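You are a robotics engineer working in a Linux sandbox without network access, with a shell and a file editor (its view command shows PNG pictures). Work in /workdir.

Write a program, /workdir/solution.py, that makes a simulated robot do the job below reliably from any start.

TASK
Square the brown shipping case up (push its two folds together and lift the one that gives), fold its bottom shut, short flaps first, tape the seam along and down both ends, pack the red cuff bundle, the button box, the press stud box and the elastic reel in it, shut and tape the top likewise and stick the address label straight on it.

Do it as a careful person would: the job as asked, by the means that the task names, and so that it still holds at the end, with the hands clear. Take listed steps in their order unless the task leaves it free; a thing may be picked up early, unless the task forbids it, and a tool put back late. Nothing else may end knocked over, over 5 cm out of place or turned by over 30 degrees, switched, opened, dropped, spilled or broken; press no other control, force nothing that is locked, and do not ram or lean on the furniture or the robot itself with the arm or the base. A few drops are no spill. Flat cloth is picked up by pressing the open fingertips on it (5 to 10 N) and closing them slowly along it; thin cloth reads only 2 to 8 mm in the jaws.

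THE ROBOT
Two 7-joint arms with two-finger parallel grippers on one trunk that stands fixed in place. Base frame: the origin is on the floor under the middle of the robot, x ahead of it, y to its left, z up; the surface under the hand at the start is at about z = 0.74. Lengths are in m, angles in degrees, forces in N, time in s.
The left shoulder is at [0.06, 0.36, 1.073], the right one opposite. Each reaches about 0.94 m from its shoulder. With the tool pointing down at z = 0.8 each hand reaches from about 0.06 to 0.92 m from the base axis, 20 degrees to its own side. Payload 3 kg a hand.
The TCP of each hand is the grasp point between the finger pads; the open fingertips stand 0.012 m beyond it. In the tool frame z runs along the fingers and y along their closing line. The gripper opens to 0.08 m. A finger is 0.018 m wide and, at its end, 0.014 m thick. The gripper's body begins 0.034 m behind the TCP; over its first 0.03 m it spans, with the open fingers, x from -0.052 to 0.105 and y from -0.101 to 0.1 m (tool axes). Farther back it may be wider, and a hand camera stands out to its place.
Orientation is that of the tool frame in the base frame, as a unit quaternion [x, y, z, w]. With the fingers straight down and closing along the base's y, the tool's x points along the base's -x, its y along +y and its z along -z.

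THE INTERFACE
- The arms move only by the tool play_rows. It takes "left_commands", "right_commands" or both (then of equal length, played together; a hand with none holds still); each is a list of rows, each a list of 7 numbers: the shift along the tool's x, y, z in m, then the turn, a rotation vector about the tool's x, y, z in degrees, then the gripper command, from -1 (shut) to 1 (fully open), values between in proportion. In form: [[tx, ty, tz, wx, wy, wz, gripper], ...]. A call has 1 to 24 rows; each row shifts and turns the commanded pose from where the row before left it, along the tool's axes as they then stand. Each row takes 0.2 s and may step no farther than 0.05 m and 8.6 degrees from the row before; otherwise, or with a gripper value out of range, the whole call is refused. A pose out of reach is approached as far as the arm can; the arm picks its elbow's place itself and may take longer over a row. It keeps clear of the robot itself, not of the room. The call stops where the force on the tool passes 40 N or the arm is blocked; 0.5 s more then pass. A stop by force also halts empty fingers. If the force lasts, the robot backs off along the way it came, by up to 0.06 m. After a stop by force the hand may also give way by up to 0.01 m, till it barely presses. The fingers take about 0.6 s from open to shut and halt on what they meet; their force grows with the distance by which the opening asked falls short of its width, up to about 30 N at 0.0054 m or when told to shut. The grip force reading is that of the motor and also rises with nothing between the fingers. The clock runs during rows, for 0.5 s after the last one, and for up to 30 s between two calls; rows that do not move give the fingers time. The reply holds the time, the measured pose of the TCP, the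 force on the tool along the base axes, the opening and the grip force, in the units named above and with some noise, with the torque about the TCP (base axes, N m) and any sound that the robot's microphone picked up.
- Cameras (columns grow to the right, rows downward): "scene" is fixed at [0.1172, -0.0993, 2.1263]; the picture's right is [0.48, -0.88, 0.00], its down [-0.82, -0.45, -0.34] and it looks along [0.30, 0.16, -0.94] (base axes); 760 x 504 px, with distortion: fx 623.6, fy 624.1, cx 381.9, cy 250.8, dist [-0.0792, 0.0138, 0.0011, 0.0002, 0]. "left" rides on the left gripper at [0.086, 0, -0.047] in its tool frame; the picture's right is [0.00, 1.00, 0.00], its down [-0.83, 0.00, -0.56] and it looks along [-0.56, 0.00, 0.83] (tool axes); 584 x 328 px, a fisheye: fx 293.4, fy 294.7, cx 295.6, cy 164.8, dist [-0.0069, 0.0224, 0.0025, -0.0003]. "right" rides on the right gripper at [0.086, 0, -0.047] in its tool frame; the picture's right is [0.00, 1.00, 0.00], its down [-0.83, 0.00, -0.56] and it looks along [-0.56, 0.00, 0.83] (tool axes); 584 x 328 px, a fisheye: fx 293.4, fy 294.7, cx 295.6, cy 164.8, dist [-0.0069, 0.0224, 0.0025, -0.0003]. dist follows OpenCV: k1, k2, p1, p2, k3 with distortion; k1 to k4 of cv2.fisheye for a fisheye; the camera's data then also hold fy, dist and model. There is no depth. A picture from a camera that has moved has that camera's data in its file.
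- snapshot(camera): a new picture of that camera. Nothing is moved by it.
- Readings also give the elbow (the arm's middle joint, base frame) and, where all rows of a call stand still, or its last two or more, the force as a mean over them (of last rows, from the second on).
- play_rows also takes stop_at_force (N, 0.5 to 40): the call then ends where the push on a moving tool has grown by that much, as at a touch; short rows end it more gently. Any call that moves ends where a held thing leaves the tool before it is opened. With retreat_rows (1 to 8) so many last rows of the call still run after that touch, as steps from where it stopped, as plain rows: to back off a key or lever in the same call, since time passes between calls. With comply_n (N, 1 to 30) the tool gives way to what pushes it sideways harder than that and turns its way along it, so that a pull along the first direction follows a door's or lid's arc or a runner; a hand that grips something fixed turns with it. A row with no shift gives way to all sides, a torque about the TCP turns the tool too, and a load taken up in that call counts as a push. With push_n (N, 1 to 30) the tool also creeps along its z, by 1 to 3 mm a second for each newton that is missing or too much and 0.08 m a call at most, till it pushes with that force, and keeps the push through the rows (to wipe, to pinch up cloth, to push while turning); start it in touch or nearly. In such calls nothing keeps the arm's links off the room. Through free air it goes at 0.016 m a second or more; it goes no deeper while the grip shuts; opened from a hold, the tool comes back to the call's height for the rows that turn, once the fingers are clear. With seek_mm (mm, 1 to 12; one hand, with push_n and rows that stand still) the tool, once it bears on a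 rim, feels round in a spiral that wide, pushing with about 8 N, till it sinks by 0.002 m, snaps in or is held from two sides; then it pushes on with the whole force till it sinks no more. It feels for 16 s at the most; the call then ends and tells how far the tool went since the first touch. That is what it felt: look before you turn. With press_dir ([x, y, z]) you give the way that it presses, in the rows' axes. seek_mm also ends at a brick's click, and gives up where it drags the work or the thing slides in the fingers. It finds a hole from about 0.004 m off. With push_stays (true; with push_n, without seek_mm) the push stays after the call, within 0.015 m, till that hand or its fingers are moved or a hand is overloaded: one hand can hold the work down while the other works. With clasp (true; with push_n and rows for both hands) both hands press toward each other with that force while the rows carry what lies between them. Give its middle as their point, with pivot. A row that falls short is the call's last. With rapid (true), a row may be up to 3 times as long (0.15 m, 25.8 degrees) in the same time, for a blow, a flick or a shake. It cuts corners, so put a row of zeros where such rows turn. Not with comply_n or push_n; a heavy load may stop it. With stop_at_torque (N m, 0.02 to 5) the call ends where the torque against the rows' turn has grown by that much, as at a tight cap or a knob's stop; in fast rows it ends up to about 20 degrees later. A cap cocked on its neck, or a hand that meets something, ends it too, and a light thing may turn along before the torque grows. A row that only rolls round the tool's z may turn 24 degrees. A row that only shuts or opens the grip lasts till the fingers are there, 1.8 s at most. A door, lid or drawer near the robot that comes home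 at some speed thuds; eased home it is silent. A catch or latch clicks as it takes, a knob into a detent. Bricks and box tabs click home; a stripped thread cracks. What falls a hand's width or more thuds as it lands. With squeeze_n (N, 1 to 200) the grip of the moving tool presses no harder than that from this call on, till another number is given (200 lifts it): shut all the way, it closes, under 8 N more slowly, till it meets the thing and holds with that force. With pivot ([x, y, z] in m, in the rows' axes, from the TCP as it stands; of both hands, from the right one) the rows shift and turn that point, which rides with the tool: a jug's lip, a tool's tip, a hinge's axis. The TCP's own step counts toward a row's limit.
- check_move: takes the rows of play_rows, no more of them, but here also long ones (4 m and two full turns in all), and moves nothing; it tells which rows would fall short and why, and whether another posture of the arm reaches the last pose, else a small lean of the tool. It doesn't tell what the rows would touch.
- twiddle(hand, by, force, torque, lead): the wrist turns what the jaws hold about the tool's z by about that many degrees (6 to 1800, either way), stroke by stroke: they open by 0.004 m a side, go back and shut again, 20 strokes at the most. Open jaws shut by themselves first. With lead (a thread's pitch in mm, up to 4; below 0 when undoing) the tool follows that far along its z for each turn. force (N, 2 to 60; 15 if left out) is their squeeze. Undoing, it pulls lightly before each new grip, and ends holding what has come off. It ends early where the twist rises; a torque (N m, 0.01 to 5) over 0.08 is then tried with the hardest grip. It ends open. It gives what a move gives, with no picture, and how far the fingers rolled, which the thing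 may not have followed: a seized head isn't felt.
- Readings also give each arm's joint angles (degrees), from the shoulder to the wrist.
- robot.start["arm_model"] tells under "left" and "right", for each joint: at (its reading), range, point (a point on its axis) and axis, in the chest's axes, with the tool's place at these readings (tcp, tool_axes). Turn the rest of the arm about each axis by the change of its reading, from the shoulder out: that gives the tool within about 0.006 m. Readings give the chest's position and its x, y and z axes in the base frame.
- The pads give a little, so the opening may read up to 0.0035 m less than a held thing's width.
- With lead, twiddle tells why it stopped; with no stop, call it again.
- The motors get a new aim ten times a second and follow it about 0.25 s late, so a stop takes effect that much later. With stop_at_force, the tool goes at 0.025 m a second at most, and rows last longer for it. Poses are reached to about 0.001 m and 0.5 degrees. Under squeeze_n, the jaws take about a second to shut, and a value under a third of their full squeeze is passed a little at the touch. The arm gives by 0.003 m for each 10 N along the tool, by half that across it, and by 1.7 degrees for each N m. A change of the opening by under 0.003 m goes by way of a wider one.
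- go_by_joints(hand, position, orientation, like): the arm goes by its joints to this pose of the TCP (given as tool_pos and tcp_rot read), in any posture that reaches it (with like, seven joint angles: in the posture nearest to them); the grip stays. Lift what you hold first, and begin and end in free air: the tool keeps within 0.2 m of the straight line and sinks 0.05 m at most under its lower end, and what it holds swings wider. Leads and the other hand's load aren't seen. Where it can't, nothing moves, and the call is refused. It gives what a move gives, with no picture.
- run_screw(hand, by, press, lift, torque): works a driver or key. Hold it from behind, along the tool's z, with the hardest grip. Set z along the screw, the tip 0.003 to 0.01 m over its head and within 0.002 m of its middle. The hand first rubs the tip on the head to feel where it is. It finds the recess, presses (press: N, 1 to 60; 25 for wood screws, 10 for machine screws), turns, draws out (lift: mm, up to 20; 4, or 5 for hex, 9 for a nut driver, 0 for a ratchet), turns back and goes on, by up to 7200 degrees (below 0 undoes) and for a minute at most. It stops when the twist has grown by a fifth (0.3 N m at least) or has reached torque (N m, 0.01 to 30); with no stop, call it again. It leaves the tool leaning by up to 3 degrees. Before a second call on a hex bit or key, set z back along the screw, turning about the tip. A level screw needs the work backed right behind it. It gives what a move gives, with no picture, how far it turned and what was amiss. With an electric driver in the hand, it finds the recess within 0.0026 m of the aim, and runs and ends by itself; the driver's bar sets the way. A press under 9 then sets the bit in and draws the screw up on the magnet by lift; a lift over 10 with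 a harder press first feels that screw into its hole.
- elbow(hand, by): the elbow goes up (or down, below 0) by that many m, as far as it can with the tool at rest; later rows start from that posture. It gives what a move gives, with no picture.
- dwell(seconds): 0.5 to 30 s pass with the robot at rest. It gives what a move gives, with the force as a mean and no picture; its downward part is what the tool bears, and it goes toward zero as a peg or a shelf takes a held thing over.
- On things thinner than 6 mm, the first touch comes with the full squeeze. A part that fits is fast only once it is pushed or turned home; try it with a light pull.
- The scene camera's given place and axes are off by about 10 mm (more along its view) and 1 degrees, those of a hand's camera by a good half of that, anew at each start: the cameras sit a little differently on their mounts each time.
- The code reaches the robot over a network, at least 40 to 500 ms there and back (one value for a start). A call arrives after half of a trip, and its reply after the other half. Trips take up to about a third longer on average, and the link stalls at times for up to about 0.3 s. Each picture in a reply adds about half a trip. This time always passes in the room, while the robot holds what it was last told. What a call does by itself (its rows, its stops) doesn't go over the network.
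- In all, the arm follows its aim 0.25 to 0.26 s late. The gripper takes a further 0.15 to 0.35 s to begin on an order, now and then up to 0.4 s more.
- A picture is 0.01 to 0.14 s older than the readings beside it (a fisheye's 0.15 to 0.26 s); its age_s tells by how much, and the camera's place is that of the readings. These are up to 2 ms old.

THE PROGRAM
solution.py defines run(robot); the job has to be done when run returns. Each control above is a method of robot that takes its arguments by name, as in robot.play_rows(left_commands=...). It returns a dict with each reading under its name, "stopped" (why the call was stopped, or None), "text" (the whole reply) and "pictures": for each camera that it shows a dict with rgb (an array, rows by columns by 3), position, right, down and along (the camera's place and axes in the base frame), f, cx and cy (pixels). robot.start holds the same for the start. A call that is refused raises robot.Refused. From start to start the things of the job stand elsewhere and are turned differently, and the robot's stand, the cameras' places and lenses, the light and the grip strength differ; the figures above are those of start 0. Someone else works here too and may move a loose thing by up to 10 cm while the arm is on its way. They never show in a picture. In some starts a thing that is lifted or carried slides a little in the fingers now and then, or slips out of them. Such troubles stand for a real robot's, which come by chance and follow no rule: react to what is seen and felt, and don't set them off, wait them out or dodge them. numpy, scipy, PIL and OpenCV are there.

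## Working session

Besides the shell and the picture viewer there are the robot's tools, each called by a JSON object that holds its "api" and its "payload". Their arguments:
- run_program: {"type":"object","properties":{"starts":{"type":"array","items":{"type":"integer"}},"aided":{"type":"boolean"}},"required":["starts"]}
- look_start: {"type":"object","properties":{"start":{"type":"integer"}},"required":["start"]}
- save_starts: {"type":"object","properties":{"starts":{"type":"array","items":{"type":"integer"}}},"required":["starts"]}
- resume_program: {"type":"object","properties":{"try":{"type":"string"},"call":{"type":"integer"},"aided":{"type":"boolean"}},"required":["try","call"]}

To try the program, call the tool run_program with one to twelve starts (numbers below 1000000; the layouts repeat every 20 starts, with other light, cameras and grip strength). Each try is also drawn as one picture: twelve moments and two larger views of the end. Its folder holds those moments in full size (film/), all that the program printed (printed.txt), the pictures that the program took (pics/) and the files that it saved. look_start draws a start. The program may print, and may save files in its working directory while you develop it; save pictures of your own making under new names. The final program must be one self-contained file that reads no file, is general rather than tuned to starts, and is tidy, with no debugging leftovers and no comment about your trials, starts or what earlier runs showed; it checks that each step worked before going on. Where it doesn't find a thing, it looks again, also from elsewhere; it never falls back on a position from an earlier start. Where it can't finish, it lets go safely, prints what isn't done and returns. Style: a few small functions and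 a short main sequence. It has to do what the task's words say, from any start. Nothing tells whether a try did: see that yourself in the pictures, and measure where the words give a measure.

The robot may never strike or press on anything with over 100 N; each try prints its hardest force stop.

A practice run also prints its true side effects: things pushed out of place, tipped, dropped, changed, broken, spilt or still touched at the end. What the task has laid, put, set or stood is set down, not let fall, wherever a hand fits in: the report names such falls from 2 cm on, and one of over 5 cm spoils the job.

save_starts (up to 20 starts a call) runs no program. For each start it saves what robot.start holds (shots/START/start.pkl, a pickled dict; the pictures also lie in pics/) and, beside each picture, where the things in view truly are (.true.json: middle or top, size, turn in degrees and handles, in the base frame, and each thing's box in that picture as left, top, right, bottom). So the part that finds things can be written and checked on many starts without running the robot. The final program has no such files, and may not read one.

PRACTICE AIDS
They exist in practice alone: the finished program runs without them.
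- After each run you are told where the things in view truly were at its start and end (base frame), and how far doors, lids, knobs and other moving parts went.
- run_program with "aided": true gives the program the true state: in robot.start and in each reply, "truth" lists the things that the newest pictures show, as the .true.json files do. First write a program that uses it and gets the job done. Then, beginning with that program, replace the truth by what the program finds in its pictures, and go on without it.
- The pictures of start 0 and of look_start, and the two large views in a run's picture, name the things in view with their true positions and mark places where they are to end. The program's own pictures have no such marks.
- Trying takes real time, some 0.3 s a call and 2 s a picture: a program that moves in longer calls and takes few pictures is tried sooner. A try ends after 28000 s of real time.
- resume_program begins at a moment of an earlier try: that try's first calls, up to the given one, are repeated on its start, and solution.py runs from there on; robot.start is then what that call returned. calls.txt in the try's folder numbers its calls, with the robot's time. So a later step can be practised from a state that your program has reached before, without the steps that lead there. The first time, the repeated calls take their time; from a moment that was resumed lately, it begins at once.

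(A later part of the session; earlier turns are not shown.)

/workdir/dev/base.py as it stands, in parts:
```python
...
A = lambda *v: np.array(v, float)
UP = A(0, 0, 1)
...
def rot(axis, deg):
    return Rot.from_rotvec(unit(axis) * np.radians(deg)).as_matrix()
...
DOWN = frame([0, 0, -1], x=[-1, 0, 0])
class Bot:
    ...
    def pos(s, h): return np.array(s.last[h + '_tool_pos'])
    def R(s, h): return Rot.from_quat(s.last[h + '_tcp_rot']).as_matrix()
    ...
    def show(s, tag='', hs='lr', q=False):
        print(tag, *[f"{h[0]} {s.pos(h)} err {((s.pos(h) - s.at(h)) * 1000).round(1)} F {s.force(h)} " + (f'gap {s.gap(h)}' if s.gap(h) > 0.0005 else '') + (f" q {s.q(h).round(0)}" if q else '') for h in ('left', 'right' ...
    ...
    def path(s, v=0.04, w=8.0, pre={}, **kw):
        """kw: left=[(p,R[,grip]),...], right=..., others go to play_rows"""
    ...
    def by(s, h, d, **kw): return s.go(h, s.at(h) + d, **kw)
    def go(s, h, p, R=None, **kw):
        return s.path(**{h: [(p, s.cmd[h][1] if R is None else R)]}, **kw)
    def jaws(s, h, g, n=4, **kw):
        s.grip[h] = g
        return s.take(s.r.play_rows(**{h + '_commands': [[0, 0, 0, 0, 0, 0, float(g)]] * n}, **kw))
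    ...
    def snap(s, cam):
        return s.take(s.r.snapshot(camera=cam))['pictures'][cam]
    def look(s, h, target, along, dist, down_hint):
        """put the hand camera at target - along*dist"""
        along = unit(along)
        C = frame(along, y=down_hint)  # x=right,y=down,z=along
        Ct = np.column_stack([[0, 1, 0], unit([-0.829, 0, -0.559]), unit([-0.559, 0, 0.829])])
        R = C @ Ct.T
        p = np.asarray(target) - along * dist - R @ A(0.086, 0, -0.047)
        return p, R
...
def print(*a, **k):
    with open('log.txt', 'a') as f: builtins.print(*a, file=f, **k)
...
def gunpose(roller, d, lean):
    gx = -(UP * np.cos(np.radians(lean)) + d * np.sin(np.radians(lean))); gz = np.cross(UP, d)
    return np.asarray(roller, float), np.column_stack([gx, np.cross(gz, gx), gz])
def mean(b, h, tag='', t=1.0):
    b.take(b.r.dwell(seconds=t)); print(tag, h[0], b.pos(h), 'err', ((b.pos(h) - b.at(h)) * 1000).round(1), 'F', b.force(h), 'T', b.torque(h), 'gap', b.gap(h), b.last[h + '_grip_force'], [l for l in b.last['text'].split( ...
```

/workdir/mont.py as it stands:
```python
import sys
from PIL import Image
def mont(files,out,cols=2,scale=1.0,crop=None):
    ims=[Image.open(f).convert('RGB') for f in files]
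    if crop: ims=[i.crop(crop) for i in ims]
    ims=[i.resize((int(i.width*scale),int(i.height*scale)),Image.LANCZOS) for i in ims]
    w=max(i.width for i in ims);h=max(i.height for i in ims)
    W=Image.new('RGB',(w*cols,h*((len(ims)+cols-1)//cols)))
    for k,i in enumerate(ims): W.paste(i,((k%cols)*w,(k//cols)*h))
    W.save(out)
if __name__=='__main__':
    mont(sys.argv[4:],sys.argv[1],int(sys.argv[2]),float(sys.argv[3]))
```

```bash
cd /workdir; cat dev/steps.py; cat dev/e2.py; cat dev/cam.py; cat dev/kin.py; cat an.py; cat lg
```

```text
def sind(a): return np.sin(np.radians(a))
def cosd(a): return np.cos(np.radians(a))
def square(b, c, u, amax=122):
    v = np.cross(UP, u)
    L = c - 0.11 * u; F = c + 0.26 * u
    RL = frame(-UP, x=-u); RR = frame(-UP, x=u)
    b.grip = {'left': -1, 'right': -1}
    pl = L - 0.02 * u + UP * 0.1; pr = F + 0.025 * u + UP * 0.1
    b.path(left=[(pl, RL)], right=[(pr, RR)])
    b.path(left=[(pl - UP*0.0865, RL)], right=[(pr - UP*0.0865, RR)], v=0.02)
    b.go('left', L - u * 0.0115 + UP*0.0135)
    b.by('right', - u * 0.04, stop_at_force=4, v=0.003)
    l0, r0 = b.at('left'), b.at('right')
    K0 = r0 - u * 0.012 + UP * (0.749 - r0[2])
    H = K0 - u * 0.15 - UP * 0.0055
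    def left(lean, sq):
        R = rot(v, -lean) @ RL
        tip = l0 + u * 0.009 - UP * 0.012
        return tip + u * sq + UP * 0.010 * sind(lean) - R @ A(-0.009, 0, 0.012), R
    def right(a, lean, sq, link):
        R = rot(v, -lean) @ RR; e = u * cosd(a) + UP * sind(a)
        return H + e * (0.15 - link) - u * sq + R @ A(0.012, 0, -0.004 + 0.006 * lean / 45), R
    b.path(left=[left(0, 0.01)], right=[(r0 - u * 0.01, RR)], v=0.003); b.show('pushed')
    P = [(7, 0, 0, 0.010, 0), (12, 0, 0, 0.008, 0), (22, 0, 0, 0.004, 0), (32, 0, 0, 0.002, 0), (42, 0, 5, 0.001, 0), (52, 6, 10, 0.0005, 0), (62, 13, 15, 0.0, 0.0), (72, 20, 20, 0.0, 0.0)]
    for a, ll, lr, sq, link in P:
        b.path(left=[left(ll, sq)], right=[right(a, lr, sq, link)], v=0.006, w=3)
        if a > 40: mean(b, 'right', a, 2); mean(b, 'left', a, 0.5); tr(b)
    for a, ll, lr, sq, link in P[::-1][1:6]:
        b.path(left=[left(ll, min(sq, 0.001))], right=[right(a, lr, min(sq, 0.001), link)], v=0.006, w=3); mean(b, 'right', a, 2); tr(b)
    for a, ll, lr, sq, link in P[3:] + [(80, 27, 35, 0, 0)]:
        b.path(left=[left(ll, sq)], right=[right(a, lr, sq, link)], v=0.006, w=3)
    mean(b, 'right', a, 2); mean(b, 'left', a, 0.5); tr(b)
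    R = b.cmd['right'][1]
    b.jaws('right', -1, 10, push_n=8, press_dir=[float(x) for x in R.T @ -(u * cosd(70) + UP * sind(70))]); b.show('push'); print(b.last['text'][-200:]); tr(b)
    b.by('left', -u * 0.01); mean(b, 'right', 'left gone'); tr(b)
    b.path(left=[(b.at('left') + UP * 0.15 - u * 0.12, RL)])
    for a, lr, link in [(90, 38, 0.003), (100, 38, 0.003), (110, 38, 0.002), (amax, 38, 0.002)]:
        b.path(right=[right(a, lr, 0, link)], v=0.006, w=3); mean(b, 'right', a); tr(b)
    for a in (110, 100, 90, 80):
        b.path(right=[right(a, 38, 0, 0.001)], v=0.01); mean(b, 'right', a); tr(b)
    b.by('right', u * 0.03 + UP * 0.06); tr(b)
def run(robot):
    b = Bot(robot)
    C = b.truth['brown shipping case']; c = np.array(C['centre']); c[2] = 0.74
    u = rot(UP, C['yaw']) @ A(1, 0, 0); v = np.cross(UP, u)
    square(b, c, u)
def project(pic, P):
    P = np.asarray(P, float)
    M = np.array([pic['right'], pic['down'], pic['along']])
    c = (P - np.asarray(pic['position'])) @ M.T
    k = pic['dist']
    if pic['model'] == 'fisheye':
        r = np.hypot(c[..., 0], c[..., 1]) + 1e-12
        t = np.arctan2(r, c[..., 2]); t2 = t * t
        s = t * (1 + t2 * (k[0] + t2 * (k[1] + t2 * (k[2] + t2 * k[3])))) / r
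        x, y = c[..., 0] * s, c[..., 1] * s
    else:
        z = np.maximum(c[..., 2], 1e-6)
        a, b = c[..., 0] / z, c[..., 1] / z
        r2 = np.minimum(a * a + b * b, 1.5); s = 1 + r2 * (k[0] + r2 * (k[1] + r2 * k[4]))
        x = a * s + 2 * k[2] * a * b + k[3] * (r2 + 2 * a * a)
        y = b * s + k[2] * (r2 + 2 * b * b) + 2 * k[3] * a * b
    return np.stack([pic['f'] * x + pic['cx'], pic['fy'] * y + pic['cy']], -1)
def rays(pic, uv):
    uv = np.asarray(uv, float).reshape(-1, 1, 2)
    K = np.array([[pic['f'], 0, pic['cx']], [0, pic['fy'], pic['cy']], [0, 0, 1]])
    d = np.asarray(pic['dist'], float)
    n = (cv2.fisheye.undistortPoints(uv, K, d) if pic['model'] == 'fisheye' else cv2.undistortPoints(uv, K, d))[:, 0]
    v = np.column_stack([n, np.ones(len(n))]) @ np.array([pic['right'], pic['down'], pic['along']])
    return v / np.linalg.norm(v, axis=1, keepdims=True)
def onplane(pic, uv, z):
    v = rays(pic, uv); o = np.asarray(pic['position'])
    return o + v * ((z - o[2]) / v[:, 2])[:, None]
def ortho(pic, o, ex, ey, w, h, res):
    """columns run along ex, rows along ey, centred on o"""
    u = (np.arange(round(w / res)) + 0.5) * res - w / 2; v = (np.arange(round(h / res)) + 0.5) * res - h / 2
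    P = np.asarray(o) + u[None, :, None] * np.asarray(ex) + v[:, None, None] * np.asarray(ey)
    uv = project(pic, P).astype(np.float32)
    return cv2.remap(pic['rgb'], uv[..., 0], uv[..., 1], cv2.INTER_CUBIC)
class Arm:
    def __init__(s, model, chest):
        s.q0 = np.radians(model['at']); s.lim = np.radians(model['range'])
        s.pt = np.array(model['point']) + chest; s.ax = np.array([unit(a) for a in model['axis']])
        s.p0 = np.array(model['tcp']) + chest; s.R0 = Rot.from_matrix(np.array(model['tool_axes']).T).as_matrix()
    def fk(s, q):
        R, t = np.eye(3), np.zeros(3); pts, axs = [], []
        Rs = Rot.from_rotvec(s.ax * (q - s.q0)[:, None]).as_matrix()
        for i in range(7):
            pts.append(R @ s.pt[i] + t); axs.append(R @ s.ax[i])
            t = t + R @ (s.pt[i] - Rs[i] @ s.pt[i]); R = R @ Rs[i]
        return R @ s.p0 + t, R @ s.R0, np.array(pts), np.array(axs)
    def ik(s, p, R, q, it=60, pull=0.0):
        q = np.array(q, float); mid = s.lim.mean(1); half = (s.lim[:, 1] - s.lim[:, 0]) / 2
        for k in range(it):
            pk, Rk, pts, axs = s.fk(q)
            e = np.r_[p - pk, 0.3 * Rot.from_matrix(R @ Rk.T).as_rotvec()]
            if np.linalg.norm(e) < 2e-4 and (k > 3 or not pull): break
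            J = np.vstack([np.cross(axs, pk - pts).T, 0.3 * axs.T])
            Ji = J.T @ np.linalg.inv(J @ J.T + 1e-4 * np.eye(6))
            dq = Ji @ e
            if pull and k < it - 10: dq += (np.eye(7) - Ji @ J) @ (-pull * ((q - mid) / half) ** 5)
            q = np.clip(q + dq / max(1, np.abs(dq).max() / 0.3), s.lim[:, 0], s.lim[:, 1])
        return q, np.linalg.norm(e)
    def margin(s, q): return np.degrees(np.minimum(q - s.lim[:, 0], s.lim[:, 1] - q).min())
exec(open('/workdir/dev/base.py').read()); exec(open('/workdir/dev/cam.py').read())
from PIL import Image
def load(f):
    p=json.load(open(f+'.json')); p['rgb']=np.array(Image.open(f+'.png').convert('RGB')); return p
def grid(im,w,h,res,step=0.01):
    im=im.copy(); o=im.copy()
    for k in range(-50,50):
        x=int(round((k*step+w/2)/res)); y=int(round((k*step+h/2)/res)); c=(0,255,255) if k%5==0 else (90,160,160)
        cv2.line(o,(x,0),(x,im.shape[0]),c,1); cv2.line(o,(0,y),(im.shape[1],y),c,1)
    return cv2.addWeighted(im,0.7,o,0.3,0)
def save(im,f): Image.fromarray(im).save(f)
exec(open('/workdir/dev/kin.py').read())
from builtins import print
S0=pickle.load(open('/workdir/shots/0/start.pkl','rb'))
ARM={h:Arm(S0['arm_model'][h],A(0,0,1.073)) for h in ('left','right')}
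#!/bin/bash
cut -c1-${2:-240} $(ls -d /workdir/runs/* | tail -${1:-1} | head -1)/log.txt
```

View /workdir/start0/pics/000_scene.png

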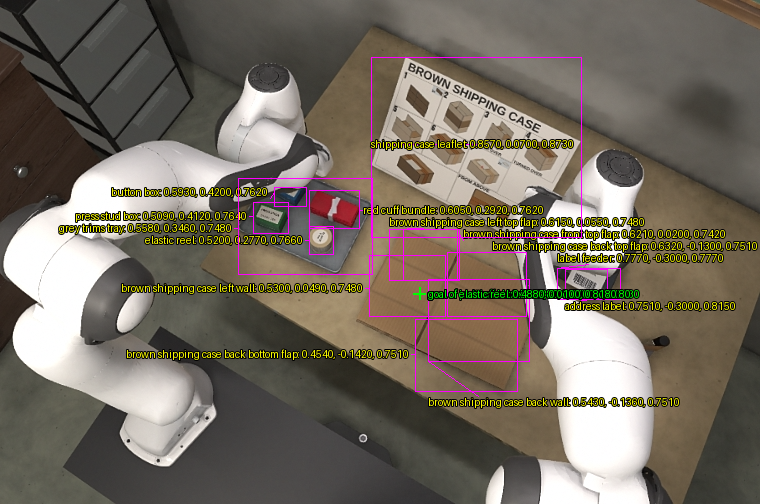

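```bash
cd /workdir; ls v runs pics; ls shots/15 shots/15/pics; cat shots/15/pics/*scene.true.json | head -c 6000
```

```text
pics:

runs:
002_start5
003_start15
004_start15
005_start15
006_start15
007_start15
008_start15
009_start15

v:
a.png
b.png
sc0.png
sc12.png
sc16.png
sc4.png
sc8.png
shots/15:
pics
start.pkl

shots/15/pics:
000_left.json
000_left.png
000_left.true.json
000_right.json
000_right.png
000_right.true.json
000_scene.json
000_scene.png
000_scene.true.json
{"time_s": 0.0, "things": [{"name": "brown shipping case", "centre": [0.522, 0.045, 0.742], "size": [0.22, 0.101, 0.004], "yaw": -101.0, "tilt": 0, "foot_top_z": [0.74, 0.743]}, {"name": "red cuff bundle", "centre": [0.52, 0.424, 0.762], "size": [0.05, 0.112, 0.036], "yaw": 75.0, "tilt": 0, "foot_top_z": [0.744, 0.78], "box": [293, 192, 313, 216]}, {"name": "brown shipping case inside", "top": [0.478, 0.053, 0.818], "size": [0.208, 0.138], "yaw": -101.0}, {"name": "button box", "centre": [0.642, 0.388, 0.762], "size": [0.075, 0.048, 0.036], "yaw": 159.0, "tilt": 0, "foot_top_z": [0.744, 0.78], "box": [325, 190, 359, 213]}, {"name": "press stud box", "centre": [0.666, 0.469, 0.764], "size": [0.066, 0.044, 0.04], "yaw": 167.0, "tilt": 0, "foot_top_z": [0.744, 0.784], "box": [327, 170, 356, 190]}, {"name": "elastic reel", "centre": [0.537, 0.509, 0.766], "size": [0.053, 0.053, 0.044], "yaw": 73.0, "tilt": 0, "foot_top_z": [0.744, 0.788], "box": [294, 175, 299, 193]}, {"name": "address label", "centre": [0.853, -0.194, 0.815], "size": [0.076, 0.114, 0.0], "yaw": -78.0, "tilt": 0, "foot_top_z": [0.814, 0.816], "box": [537, 297, 621, 354]}, {"name": "brown shipping case back bottom flap", "centre": [0.407, -0.086, 0.751], "handles": [[0.371, -0.115, 0.751]], "moves": "turns", "axis": [-0.19, -0.98, 0.0], "pivot":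 [0.444, -0.093, 0.751], "now": 0.0, "shut_open": [90.0, 0.0], "box": [269, 330, 327, 445]}, {"name": "brown shipping case right bottom flap", "centre": [0.404, -0.121, 0.744], "handles": [[0.379, -0.092, 0.744]], "moves": "turns", "axis": [0.19, 0.98, -0.03], "pivot": [0.442, -0.128, 0.744], "now": -0.0, "shut_open": [90.0, 0.0], "box": [277, 437, 327, 447]}, {"name": "brown shipping case back wall", "centre": [0.494, -0.102, 0.751], "moves": "turns", "axis": [-0.98, 0.19, 0.0], "pivot": [0.473, -0.21, 0.749], "now": 178.0, "shut_open": [90.0, 0.0], "box": [313, 321, 397, 439]}, {"name": "brown shipping case right wall", "centre": [0.487, -0.137, 0.744], "moves": "turns", "axis": [-0.98, 0.19, 0.0], "pivot": [0.501, -0.063, 0.743], "now": 2.0, "shut_open": [90.0, 0.0], "box": [329, 428, 395, 440]}, {"name": "brown shipping case front bottom flap", "centre": [0.435, 0.062, 0.742], "handles": [[0.412, 0.102, 0.742]], "moves": "turns", "axis": [0.19, 0.98, 0.0], "pivot": [0.472, 0.055, 0.742], "now": 0.0, "shut_open": [90.0, 0.0], "box": [268, 285, 313, 336]}, {"name": "brown shipping case left bottom flap", "centre": [0.445, 0.095, 0.748], "handles": [[0.411, 0.077, 0.749]], "moves": "turns", "axis": [-0.19, -0.98, 0.03], "pivot": [0.483, 0.088, 0.748], "now": 0.0, "shut_open": [90.0, 0.0], "box": [270, 278, 315, 335]}, {"name": "brown shipping case left wall", "centre": [0.529, 0.08, 0.748], "moves": "turns", "axis": [-0.98, 0.19, 0.0], "pivot": [0.515, 0.006, 0.749], "now": 2.0, "shut_open": [90.0, 0.0], "box": [308, 272, 369, 329]}, {"name": "brown shipping case back top flap", "centre": [0.581, -0.119, 0.751], "handles": [[0.611, -0.124, 0.751]], "moves": "turns", "axis": [0.19, 0.98, 0.0], "pivot": [0.544, -0.112, 0.751], "now": 0.0, "shut_open": [90.0, 0.0], "box":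 [371, 317, 446, 425]}, {"name": "grey trims tray", "centre": [0.587, 0.448, 0.748], "size": [0.2, 0.27, 0.016], "yaw": 73.0, "tilt": 0, "foot_top_z": [0.74, 0.756], "box": [253, 174, 372, 226]}]}
```

```bash
cd /workdir; ls runs/002_start5/pics | head -50; cat runs/002_start5/calls.txt | head -40; cat dev/e1.py | head -40
```

```text
000_left.json
000_left.png
000_right.json
000_right.png
000_scene.json
000_scene.png
004_left.json
004_left.png
007_left.json
007_left.png
009_left.json
009_left.png
011_left.json
011_left.png
014_left.json
014_left.png
019_right.json
019_right.png
023_right.json
023_right.png
028_right.json
028_right.png
034_right.json
034_right.png
039_right.json
039_right.png
044_right.json
044_right.png
046_right.json
046_right.png
1 1.0 s play_rows
2 3.0 s play_rows
3 4.4 s play_rows
4 4.5 s snapshot
5 5.9 s play_rows
6 6.0 s snapshot
7 7.8 s play_rows
8 7.9 s snapshot
9 9.7 s play_rows
10 9.8 s snapshot
11 11.4 s play_rows
12 11.4 s snapshot
13 14.5 s play_rows
14 16.6 s play_rows
15 17.4 s play_rows
16 17.5 s snapshot
17 18.8 s play_rows
18 20.2 s play_rows
19 21.5 s play_rows
20 21.6 s snapshot
21 22.8 s play_rows
22 26.1 s play_rows
23 27.3 s play_rows
24 27.3 s snapshot
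25 28.5 s play_rows
26 33.7 s play_rows
27 34.9 s play_rows
28 35.0 s snapshot
29 36.3 s play_rows
30 39.4 s play_rows
31 40.4 s play_rows
32 40.4 s snapshot
33 41.7 s play_rows
34 42.6 s play_rows
35 44.8 s play_rows
36 44.9 s snapshot
37 47.2 s play_rows
38 47.3 s snapshot
import time
def run(robot):
    b = Bot(robot)
    print(robot.start.keys()); print([a for a in dir(robot) if a[0]!='_'])
    for t in b.truth.values(): print(t)
    t0=time.time()
    rep = b.go('right', b.pos('right') + A(-0.05, 0, 0.03))
    print(time.time()-t0, rep.keys(), list(rep['pictures'].keys()), rep['text'])
    L = b.truth['shipping case leaflet']; c = np.array(L['centre']); yaw = L['yaw']
    fw = rot(UP, yaw + 90) @ A(1, 0, 0); lf = np.cross(UP, fw)
    n = unit(-fw * 0.87 + UP * 0.5); up = np.cross(lf, n); up *= np.sign(up[2])
    b.go('right', A(0.45,-0.35,1.1))
    for dy, dz in [(0, 0), (0.1, 0.06), (-0.1, 0.06), (0.1, -0.03), (-0.1, -0.04)]:
        tgt = c - fw * 0.02 + lf * dy + up * dz
        p, R = b.look('left', tgt, unit(-n - UP*0.1), 0.2 if dy else 0.27, up)
        print(p, R[:,2])
        rep = b.go('left', p, R); b.show()
        b.snap('left')
    b.go('left', A(0.45,0.35,1.1), DOWN)
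    G = b.truth['red tape gun']; c = np.array(G['centre'])
    for tgt, al, d, hint in [(c, [0, 0, -1], 0.25, [1, 0, 0]), (c + A(0.1, 0, 0), [0, 0, -1], 0.16, [1, 0, 0]), (c + A(0.1, 0, 0), [0, -0.7, -0.7], 0.16, [0, -1, 0]), (c + A(0.1, 0, 0), [0, 0.7, -0.7], 0.16, [0, 1, 0]), (c + A(0.1, 0, 0), [0.6, 0, -0.7], 0.2, [1, 0, 0])]:
        p, R = b.look('right', tgt, al, d, hint)
        b.go('right', A(p[0],p[1],max(p[2],0.95)), R)
        b.go('right', p, R); b.show()
        b.snap('right')
        b.go('right', b.pos('right')+UP*0.1)
    b.go('right', b.pos('right'), DOWN)
    c = np.array(b.truth['address label']['centre'])
    for al, d in [([0, 0, -1], 0.18), ([0.85, 0, -0.5], 0.2)]:
        p, R = b.look('right', c, al, d, [1, 0, 1])
        b.go('right', p, R); b.show(); b.snap('right')
    for t in b.truth.values(): print(t)
```

```bash
cd /workdir; python3 mont.py v/a.png 2 1.6 runs/002_start5/pics/007_left.png runs/002_start5/pics/009_left.png runs/002_start5/pics/011_left.png runs/002_start5/pics/014_left.png
```

```text
(no output)
```

View /workdir/v/a.png

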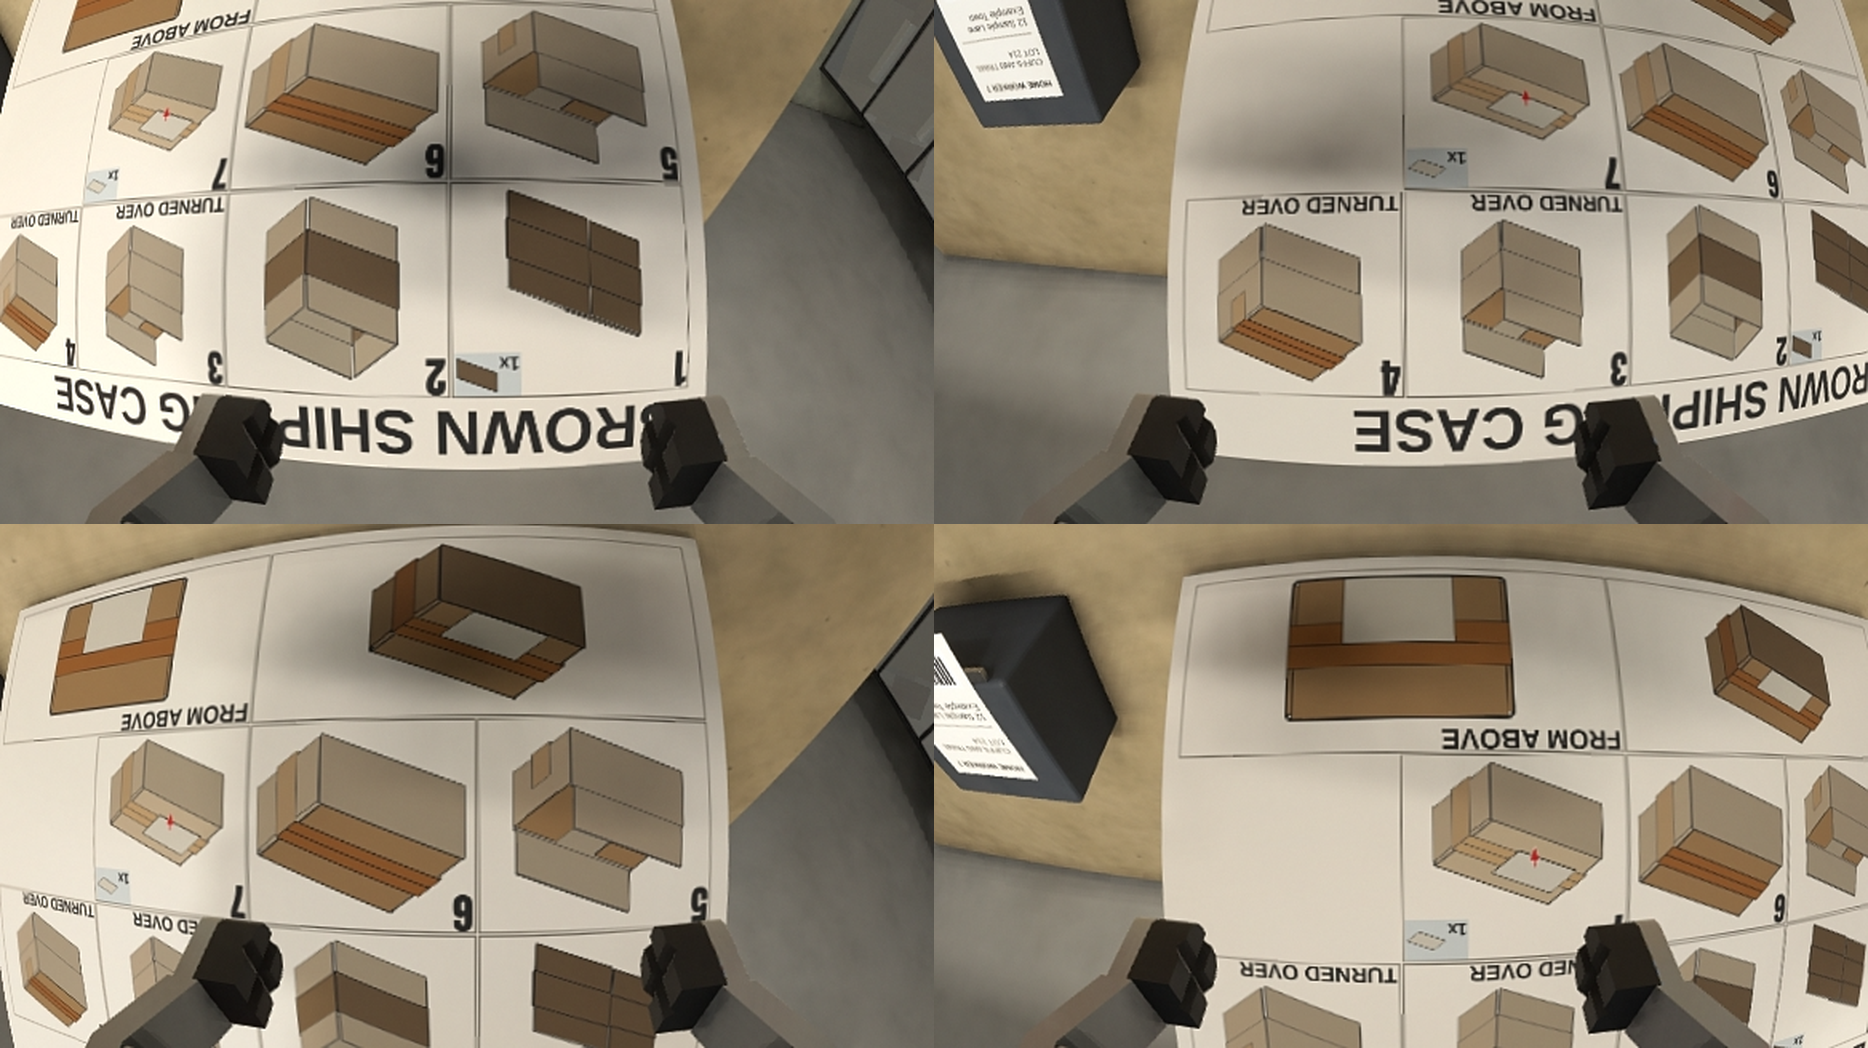

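```bash
cd /workdir; python3 mont.py v/a.png 2 1.6 runs/002_start5/pics/019_right.png runs/002_start5/pics/023_right.png runs/002_start5/pics/028_right.png runs/002_start5/pics/034_right.png; grep -h -i "gun" runs/002_start5/log.txt | head -5; cat dev/e3.py
```

```text
def run(robot):
    b = Bot(robot)
    C = b.truth['brown shipping case']; c = np.array(C['centre']); c[2] = 0.74
    u = rot(UP, C['yaw']) @ A(1, 0, 0); v = np.cross(UP, u)
    b.go('right', A(0.58, -0.42, 1.0), DOWN); b.snap('right')
    G = b.truth['red tape gun']; print(G)
    Rw = rot(UP, G['yaw']); roller = np.array(G['centre']) + Rw @ A(0.139, -0.059, 0)
    pg = A(-0.19, 0.042, 0.0); Rg = DOWN
    b.go('right', roller + Rw @ pg + UP * 0.1, Rw @ Rg); b.snap('right')
    b.by('right', -UP * 0.1, v=0.02); mean(b, 'right', 'at'); b.snap('scene')
    b.jaws('right', -1, 8); mean(b, 'right', 'gripped')
    b.by('right', UP * 0.1, v=0.015); mean(b, 'right', 'lifted', 3); b.snap('scene'); print(b.truth['red tape gun'])
    b.by('right', UP * 0.15, v=0.03); mean(b, 'right', 'lifted', 3); b.snap('scene'); print(b.truth['red tape gun'])
    d = -v
    def tool(p, lean):
        p, Gm = gunpose(p, d, lean); return p + Gm @ pg, Gm @ Rg
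    s0 = c + u * 0.1 + v * 0.11 + UP * 0.0245
    b.path(right=[tool(s0 + UP * 0.1, 0)], w=5); mean(b, 'right', 'upright', 2); b.show(q=True); b.snap('scene'); print(b.truth['red tape gun'])
    RL = frame(-UP + 0.35 * u, x=-u)
    b.grip['left'] = 1
    b.go('left', c - u * 0.03 + UP * 0.05, RL); b.by('left', -UP * 0.04, stop_at_force=4, v=0.004); b.by('left', -UP * 0.004); mean(b, 'left', 'hold')
    b.path(right=[tool(s0 + UP * 0.02, 0)], v=0.02); b.snap('left')
    b.by('right', -UP * 0.04, stop_at_force=4, v=0.004); print(b.last['text'][-300:]); mean(b, 'right', 'touch'); print('exp', tool(s0, 0)[0])
    b.by('right', -UP * 0.002); mean(b, 'right', 'press'); b.snap('left')
    for i in range(5):
        b.by('right', d * 0.02, v=0.004); b.show('draw', 'r'); mean(b, 'right', 'draw')
        if i % 2 == 0: b.snap('left')
    for i in range(2):
        b.by('right', UP * 0.01 + d * 0.005, v=0.004); b.show('up', 'r'); mean(b, 'right', 'up')
    b.snap('left'); b.snap('scene'); print(b.truth['red tape gun'])
    p = b.at('right') - gunpose(s0, d, 0)[1] @ pg
    for lean in (-15, -30, -45, -55):
        b.path(right=[tool(p + UP * (0.0 if lean > -40 else 0.02), lean)], w=3); b.show('tilt', 'r'); mean(b, 'right', lean); b.snap('left')
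    for i in range(4):
        b.by('right', d * 0.01, v=0.004); b.show('pull', 'r'); mean(b, 'right', 'pull')
    b.snap('left'); b.snap('scene'); print(b.truth['red tape gun'])grep: runs/002_start5/log.txt: No such file or directory
```

View /workdir/v/a.png

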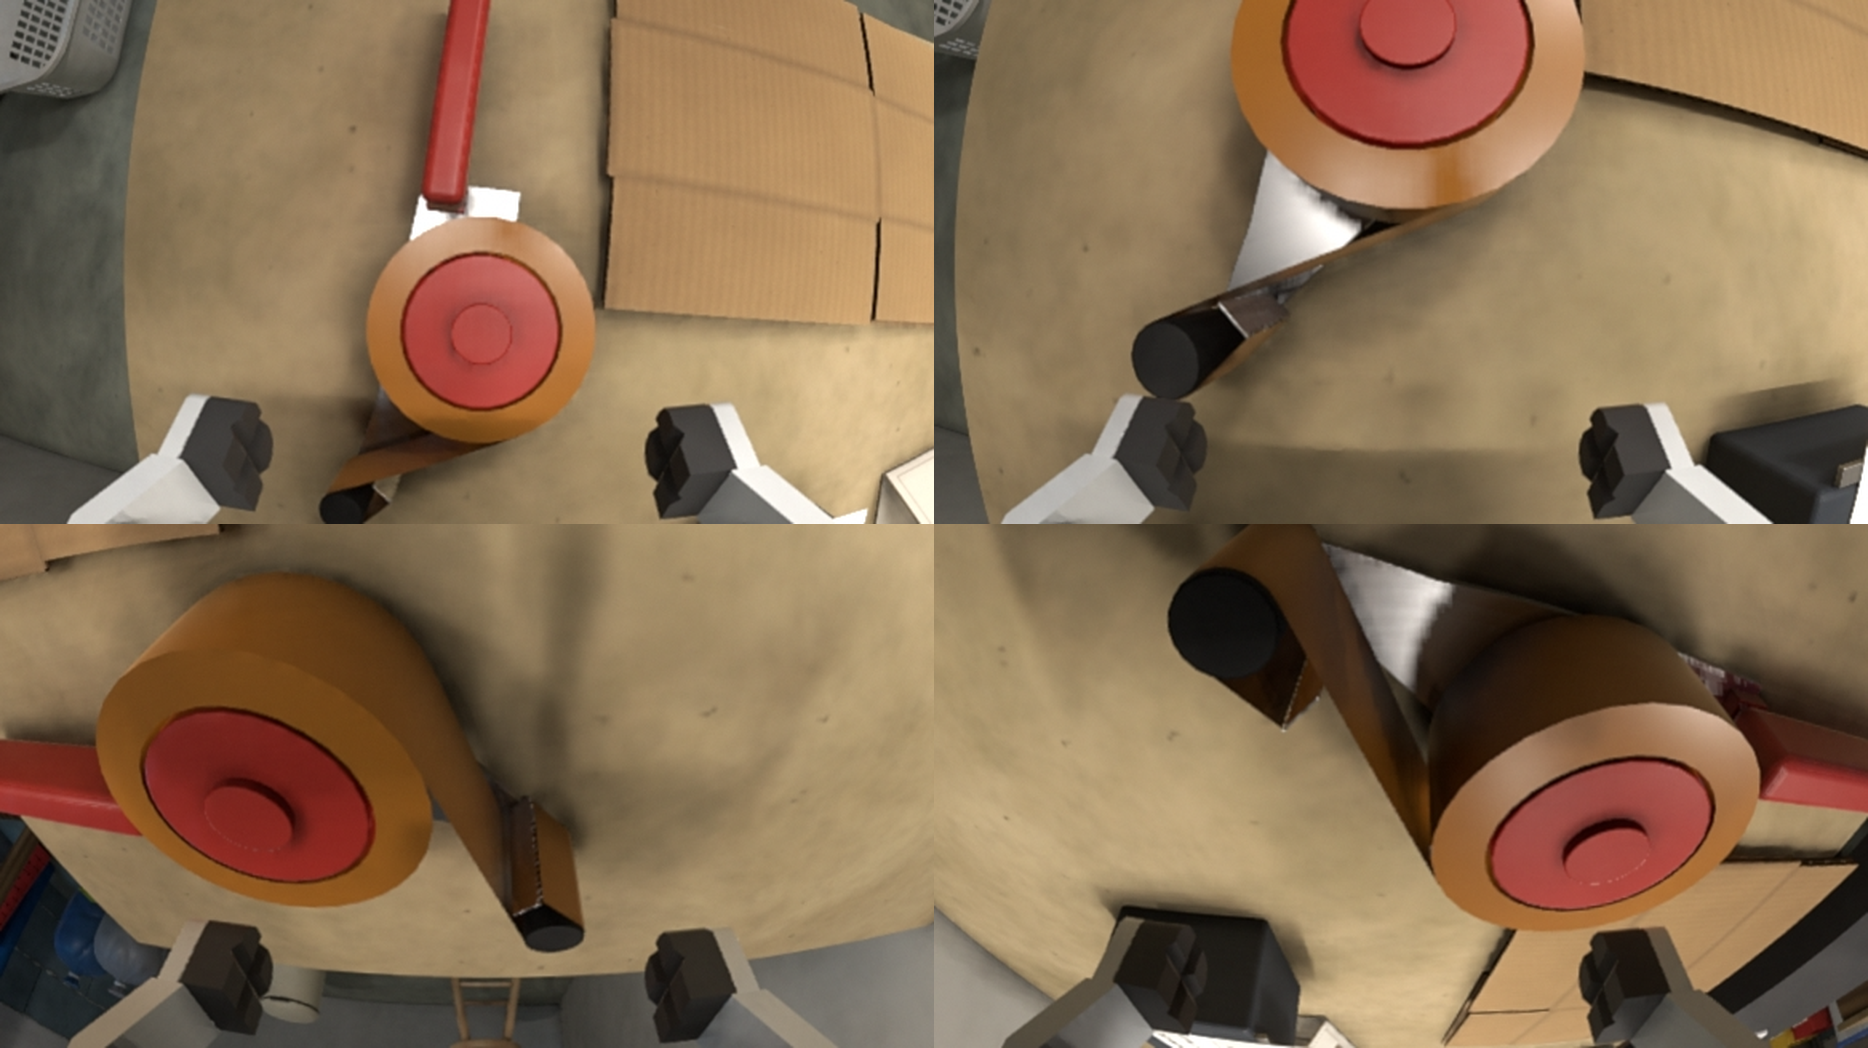

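```bash
cd /workdir; cat > dev/e4.py <<'E'
def gun(b, cam='scene'):
    b.truth.pop('red tape gun', None); b.snap(cam); G = b.truth.get('red tape gun')
    if G: print('   gun', {k: v for k, v in G.items() if k not in ('name', 'box')}, 'in tool', (b.R('right').T @ (np.array(G['centre']) - b.pos('right'))).round(4))
    for n in b.truth:
        if 'tape' in n and n != 'red tape gun': print('   ', b.truth[n])
def run(robot):
    b = Bot(robot)
    C = b.truth['brown shipping case']; c = np.array(C['centre']); c[2] = 0.74
    u = rot(UP, C['yaw']) @ A(1, 0, 0); v = np.cross(UP, u)
    b.go('right', A(0.58, -0.42, 1.0), DOWN); b.snap('right')
    G = b.truth['red tape gun']; print(G)
    Rw = rot(UP, G['yaw']); roller = np.array(G['centre']) + Rw @ A(0.139, -0.059, 0)
    b.grip['right'] = -1
    b.go('right', roller + Rw @ A(-0.22, 0.042, 0.04), Rw @ DOWN)
    b.by('right', -UP * 0.03, stop_at_force=3, v=0.003); print('handle top', b.pos('right')[2] - 0.0125)
    b.by('right', UP * 0.03); b.grip['right'] = 0.3
    pg = A(-0.178, 0.042, -0.004); Rg = DOWN
    b.go('right', roller + Rw @ pg + UP * 0.06, Rw @ Rg)
    b.by('right', -UP * 0.06, v=0.005, stop_at_force=4); mean(b, 'right', 'at'); gun(b)
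    b.go('right', roller + Rw @ pg)
    b.jaws('right', -1, 8); mean(b, 'right', 'gripped'); gun(b)
    b.by('right', UP * 0.1, v=0.01); mean(b, 'right', 'lifted', 3); gun(b)
    b.by('right', UP * 0.15, v=0.02); mean(b, 'right', 'lifted', 3); gun(b)
    d = -v
    def tool(p, lean):
        p, Gm = gunpose(p, d, lean); return p + Gm @ pg, Gm @ Rg
    s0 = c + u * 0.1 + v * 0.10 + UP * 0.0245
    b.path(right=[tool(s0 + UP * 0.1, 0)], w=4); mean(b, 'right', 'upright', 2); b.show(q=True); gun(b)
    b.go('left', *b.look('left', s0 + d * 0.04, u + 0.5 * d * 1 - UP * 0.55, 0.2, -UP + u * 0.0)) if 0 else None
    b.go('left', *b.look('left', s0 + d * 0.04 + UP * 0.01, u + 0.25 * d - UP * 0.7, 0.2, UP))
    b.path(right=[tool(s0 + UP * 0.02, 0)], v=0.02); gun(b, 'left')
    b.by('right', -UP * 0.04, stop_at_force=4, v=0.004); mean(b, 'right', 'touch'); print('exp', tool(s0, 0)[0])
    for k in (0.002, 0.003, 0.003):
        b.by('right', -UP * k); mean(b, 'right', 'press')
        b.by('right', d * 0.03, v=0.004); b.show('draw', 'r'); mean(b, 'right', 'draw'); gun(b, 'left')
    b.by('right', UP * 0.03, v=0.004); b.show('up', 'r'); mean(b, 'right', 'up'); gun(b, 'left'); gun(b)
E
cat dev/base.py dev/e4.py > solution.py
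```

```text
(no output)
```

{"api": "run_program", "payload": {"starts": [15], "aided": true}}

```text
start 15: the program ran to its end; ended at 79 s after 47 calls; force stops 0; side effects: parcel gun is still touched; picture: runs/010_start15/film.png
truly, at the start (base frame, m): brown shipping case middle [0.522, 0.045, 0.742], turned -101.0 degrees; red cuff bundle middle [0.52, 0.424, 0.762], turned 75.0 degrees; brown shipping case inside top [0.478, 0.053, 0.818], turned -101.0 degrees; button box middle [0.642, 0.388, 0.762], turned 159.0 degrees; press stud box middle [0.666, 0.469, 0.764], turned 167.0 degrees; elastic reel middle [0.537, 0.509, 0.766], turned 73.0 degrees; address label middle [0.853, -0.194, 0.815], turned -78.0 degrees; brown shipping case back bottom flap middle [0.407, -0.086, 0.751], turned to 0.0 degrees (shut 90.0, open 0.0); brown shipping case right bottom flap middle [0.404, -0.121, 0.744], turned to -0.0 degrees (shut 90.0, open 0.0); brown shipping case back wall middle [0.494, -0.102, 0.751], turned to 178.0 degrees (shut 90.0, open 0.0); brown shipping case right wall middle [0.487, -0.137, 0.744], turned to 2.0 degrees (shut 90.0, open 0.0); brown shipping case front bottom flap middle [0.435, 0.062, 0.742], turned to 0.0 degrees (shut 90.0, open 0.0); brown shipping case left bottom flap middle [0.445, 0.095, 0.748], turned to 0.0 degrees (shut 90.0, open 0.0); brown shipping case left wall middle [0.529, 0.08, 0.748], turned to 2.0 degrees (shut 90.0, open 0.0); brown shipping case back top flap middle [0.581, -0.119, 0.751], turned to 0.0 degrees (shut 90.0, open 0.0); grey trims tray middle [0.587, 0.448, 0.748], turned 73.0 degrees
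truly, at the end (base frame, m): brown shipping case inside top [0.478, 0.053, 0.818], turned -101.0 degrees; address label middle [0.853, -0.194, 0.815], turned -78.0 degrees; red tape gun middle [0.572, -0.068, 0.927], turned -150.0 degrees; brown shipping case front top flap middle [0.609, 0.029, 0.742], turned to 0.1 degrees (shut 90.0, open 0.0); brown shipping case left top flap middle [0.612, 0.064, 0.748], turned to 0.0 degrees (shut 90.0, open 0.0); brown shipping case left wall middle [0.528, 0.08, 0.748], turned to 2.0 degrees (shut 90.0, open 0.0); brown shipping case back top flap middle [0.581, -0.119, 0.751], turned to 0.3 degrees (shut 90.0, open 0.0); brown shipping case back wall middle [0.494, -0.102, 0.751], turned to 178.0 degrees (shut 90.0, open 0.0); brown shipping case right top flap middle [0.571, -0.152, 0.744], turned to 0.1 degrees (shut 90.0, open 0.0); brown shipping case right wall middle [0.487, -0.137, 0.744], turned to 2.0 degrees (shut 90.0, open 0.0); brown shipping case front bottom flap middle [0.435, 0.062, 0.742], turned to 0.0 degrees (shut 90.0, open 0.0); brown shipping case left bottom flap middle [0.445, 0.096, 0.748], turned to 0.0 degrees (shut 90.0, open 0.0); brown shipping case back bottom flap middle [0.407, -0.086, 0.751], turned to 0.0 degrees (shut 90.0, open 0.0); brown shipping case right bottom flap middle [0.404, -0.121, 0.744], turned to -0.0 degrees (shut 90.0, open 0.0); label feeder middle [0.878, -0.189, 0.777], turned -78.0 degrees; shipping case leaflet middle [0.911, 0.192, 0.873], turned -92.0 degrees
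truly, parts that move: brown shipping case back bottom flap turns from 90 (shut) to 0 (open) degrees: 0 at the start, 0 to 0 on the way, 0 at the end; brown shipping case right bottom flap turns from 90 (shut) to 0 (open) degrees: -0 at the start, -0 to -0 on the way, -0 at the end; brown shipping case back wall turns from 90 (shut) to 0 (open) degrees: 178 at the start, 178 to 178 on the way, 178 at the end; brown shipping case right wall turns from 90 (shut) to 0 (open) degrees: 2 at the start, 2 to 2 on the way, 2 at the end; brown shipping case front bottom flap turns from 90 (shut) to 0 (open) degrees: 0 at the start, 0 to 0 on the way, 0 at the end; brown shipping case left bottom flap turns from 90 (shut) to 0 (open) degrees: 0 at the start, 0 to 0 on the way, 0 at the end; brown shipping case left wall turns from 90 (shut) to 0 (open) degrees: 2 at the start, 2 to 2 on the way, 2 at the end; brown shipping case back top flap turns from 90 (shut) to 0 (open) degrees: 0 at the start, 0 to 0.6 on the way, 0.3 at the end
```

```bash
cd /workdir; ./lg 1 260; ls $(ls -d runs/* | tail -1)/pics/*left.png
```

```text
{'name': 'red tape gun', 'centre': [0.606, -0.364, 0.769], 'size': [0.307, 0.125, 0.058], 'yaw': 27.0, 'tilt': 0, 'foot_top_z': [0.74, 0.798], 'handles': [[0.53, -0.422, 0.769]]}
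handle top 0.7858
at r [ 0.5797 -0.3977  0.7641] err [ 0.7 -0.8 -0.9] F [-0.3 -0.8  0.7] T [-0.02  0.   -0.03] gap 0.0516 0.0 []
   gun {'centre': [0.607, -0.364, 0.769], 'size': [0.307, 0.125, 0.058], 'yaw': 27.0, 'tilt': 0, 'foot_top_z': [0.74, 0.798], 'handles': [[0.532, -0.422, 0.769]]} in tool [-0.0396  0.0177 -0.0048]
gripped r [ 0.5797 -0.3977  0.7641] err [ 0.7 -0.8 -0.9] F [ 0.2 -0.9  0.4] T [-0.07 -0.05 -0.01] gap 0.0219 23.0 []
   gun {'centre': [0.607, -0.364, 0.769], 'size': [0.307, 0.125, 0.058], 'yaw': 27.0, 'tilt': 0, 'foot_top_z': [0.74, 0.798], 'handles': [[0.531, -0.422, 0.769]]} in tool [-0.0397  0.0176 -0.0048]
lifted r [ 0.5791 -0.3977  0.8652] err [ 0.1 -0.8  0.2] F [ 0.2 -0.4 -5. ] T [-0.2   0.18 -0.04] gap 0.0219 23.2 []
   gun {'centre': [0.606, -0.364, 0.87], 'size': [0.307, 0.125, 0.058], 'yaw': 27.0, 'tilt': 0, 'foot_top_z': [0.84, 0.9], 'handles': [[0.531, -0.422, 0.87]]} in tool [-0.0393  0.0178 -0.0046]
lifted r [ 0.5809 -0.3981  1.0145] err [ 1.9 -1.2 -0.5] F [-0.6 -0.7 -4.8] T [-0.21  0.19  0.  ] gap 0.0219 23.0 []
   gun {'centre': [0.608, -0.365, 1.019], 'size': [0.307, 0.125, 0.058], 'yaw': 27.0, 'tilt': 0, 'foot_top_z': [0.989, 1.049], 'handles': [[0.533, -0.423, 1.02]]} in tool [-0.0392  0.0172 -0.0043]
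upright r [ 0.6431 -0.0779  1.0421] err [ 0.  -1.6 -0.4] F [-0.1 -0.2 -3.5] T [0.03 0.03 0.01] gap 0.0219 23.5 []
 l [0.3902 0.3463 1.0278] err [ 0.1 -0.1  0. ] F [0.2 0.1 0.1] gap 0.0798 q [ -2. -37.   4. 160.   3.  57.  -0.] r [ 0.6431 -0.0779  1.0421] err [ 0.  -1.6 -0.4] F [-0.1 -0.2 -3.5] gap 0.0219 q [ 13.  19.  -3. 120. 107.  77.  39.] 
   gun {'centre': [0.659, -0.086, 1.003], 'size': [0.307, 0.125, 0.058], 'yaw': 71.0, 'tilt': 91, 'foot_top_z': [0.849, 1.157], 'handles': [[0.642, -0.083, 1.096]]} in tool [-0.0391  0.0171 -0.005 ]
   gun {'centre': [0.66, -0.085, 0.924], 'size': [0.307, 0.125, 0.058], 'yaw': 73.0, 'tilt': 91, 'foot_top_z': [0.77, 1.078], 'handles': [[0.642, -0.083, 1.017]]} in tool [-0.0392  0.0173 -0.0042]
touch r [ 0.6445 -0.0774  0.9453] err [0.1 0.  0.1] F [-1.   0.2 -3.8] T [ 0.03  0.08 -0.03] gap 0.0219 22.5 []
exp [ 0.6431 -0.0763  0.9425]
press r [ 0.644  -0.0773  0.9446] err [-0.4  0.1  1.4] F [0.5 0.5 2.1] T [-0.02  0.23  0.03] gap 0.0219 23.3 []
draw r [ 0.6153 -0.0725  0.9452] err [ 0.3 -0.8  2. ] F [ 0.1 -0.2  3.8] gap 0.0219 
draw r [ 0.6153 -0.0725  0.9451] err [ 0.3 -0.8  1.9] F [0.5 0.4 2.9] T [-0.05  0.26 -0.01] gap 0.0219 22.6 []
   gun {'centre': [0.631, -0.08, 0.906], 'size': [0.307, 0.125, 0.058], 'yaw': 79.0, 'tilt': 91, 'foot_top_z': [0.752, 1.06], 'handles': [[0.614, -0.078, 0.999]]} in tool [-0.0391  0.0168 -0.0043]
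press r [ 0.6153 -0.0722  0.945 ] err [ 0.3 -0.5  4.8] F [ 1.6 -0.6  8.9] T [-0.16  0.28  0.03] gap 0.0219 23.4 []
draw r [ 0.5865 -0.0657  0.945 ] err [1.  0.3 4.8] F [ 1.3 -0.2 11.3] gap 0.0219 
draw r [ 0.5865 -0.0657  0.945 ] err [1.  0.3 4.8] F [ 0.9 -0.3  9.5] T [-0.13  0.34  0.  ] gap 0.0219 23.2 []
   gun {'centre': [0.602, -0.073, 0.906], 'size': [0.307, 0.125, 0.058], 'yaw': 100.0, 'tilt': 90, 'foot_top_z': [0.752, 1.06], 'handles': [[0.586, -0.071, 0.999]]} in tool [-0.039   0.0167 -0.0042]
press r [ 0.5868 -0.0648  0.9451] err [1.3 1.2 7.9] F [ 2.3 -0.7 16.9] T [-0.11  0.4   0.  ] gap 0.0219 23.1 []
draw r [ 0.5584 -0.0604  0.9445] err [ 2.3 -0.2  7.3] F [ 2.6  0.8 17.8] gap 0.0219 
draw r [ 0.5584 -0.0604  0.9445] err [ 2.3 -0.2  7.3] F [ 2.1  0.6 16.6] T [0.01 0.45 0.  ] gap 0.0219 23.6 []
   gun {'centre': [0.574, -0.068, 0.905], 'size': [0.307, 0.125, 0.058], 'yaw': 157.0, 'tilt': 90, 'foot_top_z': [0.751, 1.06], 'handles': [[0.558, -0.065, 0.999]]} in tool [-0.0394  0.0169 -0.0047]
up r [ 0.5564 -0.0601  0.9667] err [ 0.3  0.1 -0.5] F [-0.4  0.2 -4.7] gap 0.0219 
up r [ 0.5565 -0.0602  0.9666] err [ 0.4  0.  -0.6] F [ 0.   0.1 -4.7] T [ 0.01  0.09 -0.01] gap 0.0219 23.0 []
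   gun {'centre': [0.572, -0.068, 0.927], 'size': [0.307, 0.125, 0.058], 'yaw': -150.0, 'tilt': 90, 'foot_top_z': [0.774, 1.081], 'handles': [[0.556, -0.065, 1.021]]} in tool [-0.0396  0.0166 -0.0047]
   gun {'centre': [0.572, -0.068, 0.927], 'size': [0.307, 0.125, 0.058], 'yaw': -150.0, 'tilt': 90, 'foot_top_z': [0.774, 1.081], 'handles': [[0.556, -0.065, 1.021]]} in tool [-0.0396  0.0166 -0.0047]
runs/010_start15/pics/000_left.png
runs/010_start15/pics/034_left.png
runs/010_start15/pics/042_left.png
runs/010_start15/pics/049_left.png
runs/010_start15/pics/055_left.png
runs/010_start15/pics/059_left.png
```

```bash
cd /workdir; P=runs/010_start15/pics; python3 mont.py v/a.png 2 1.4 $P/034_left.png $P/042_left.png $P/055_left.png $P/059_left.png
```

```text
(no output)
```

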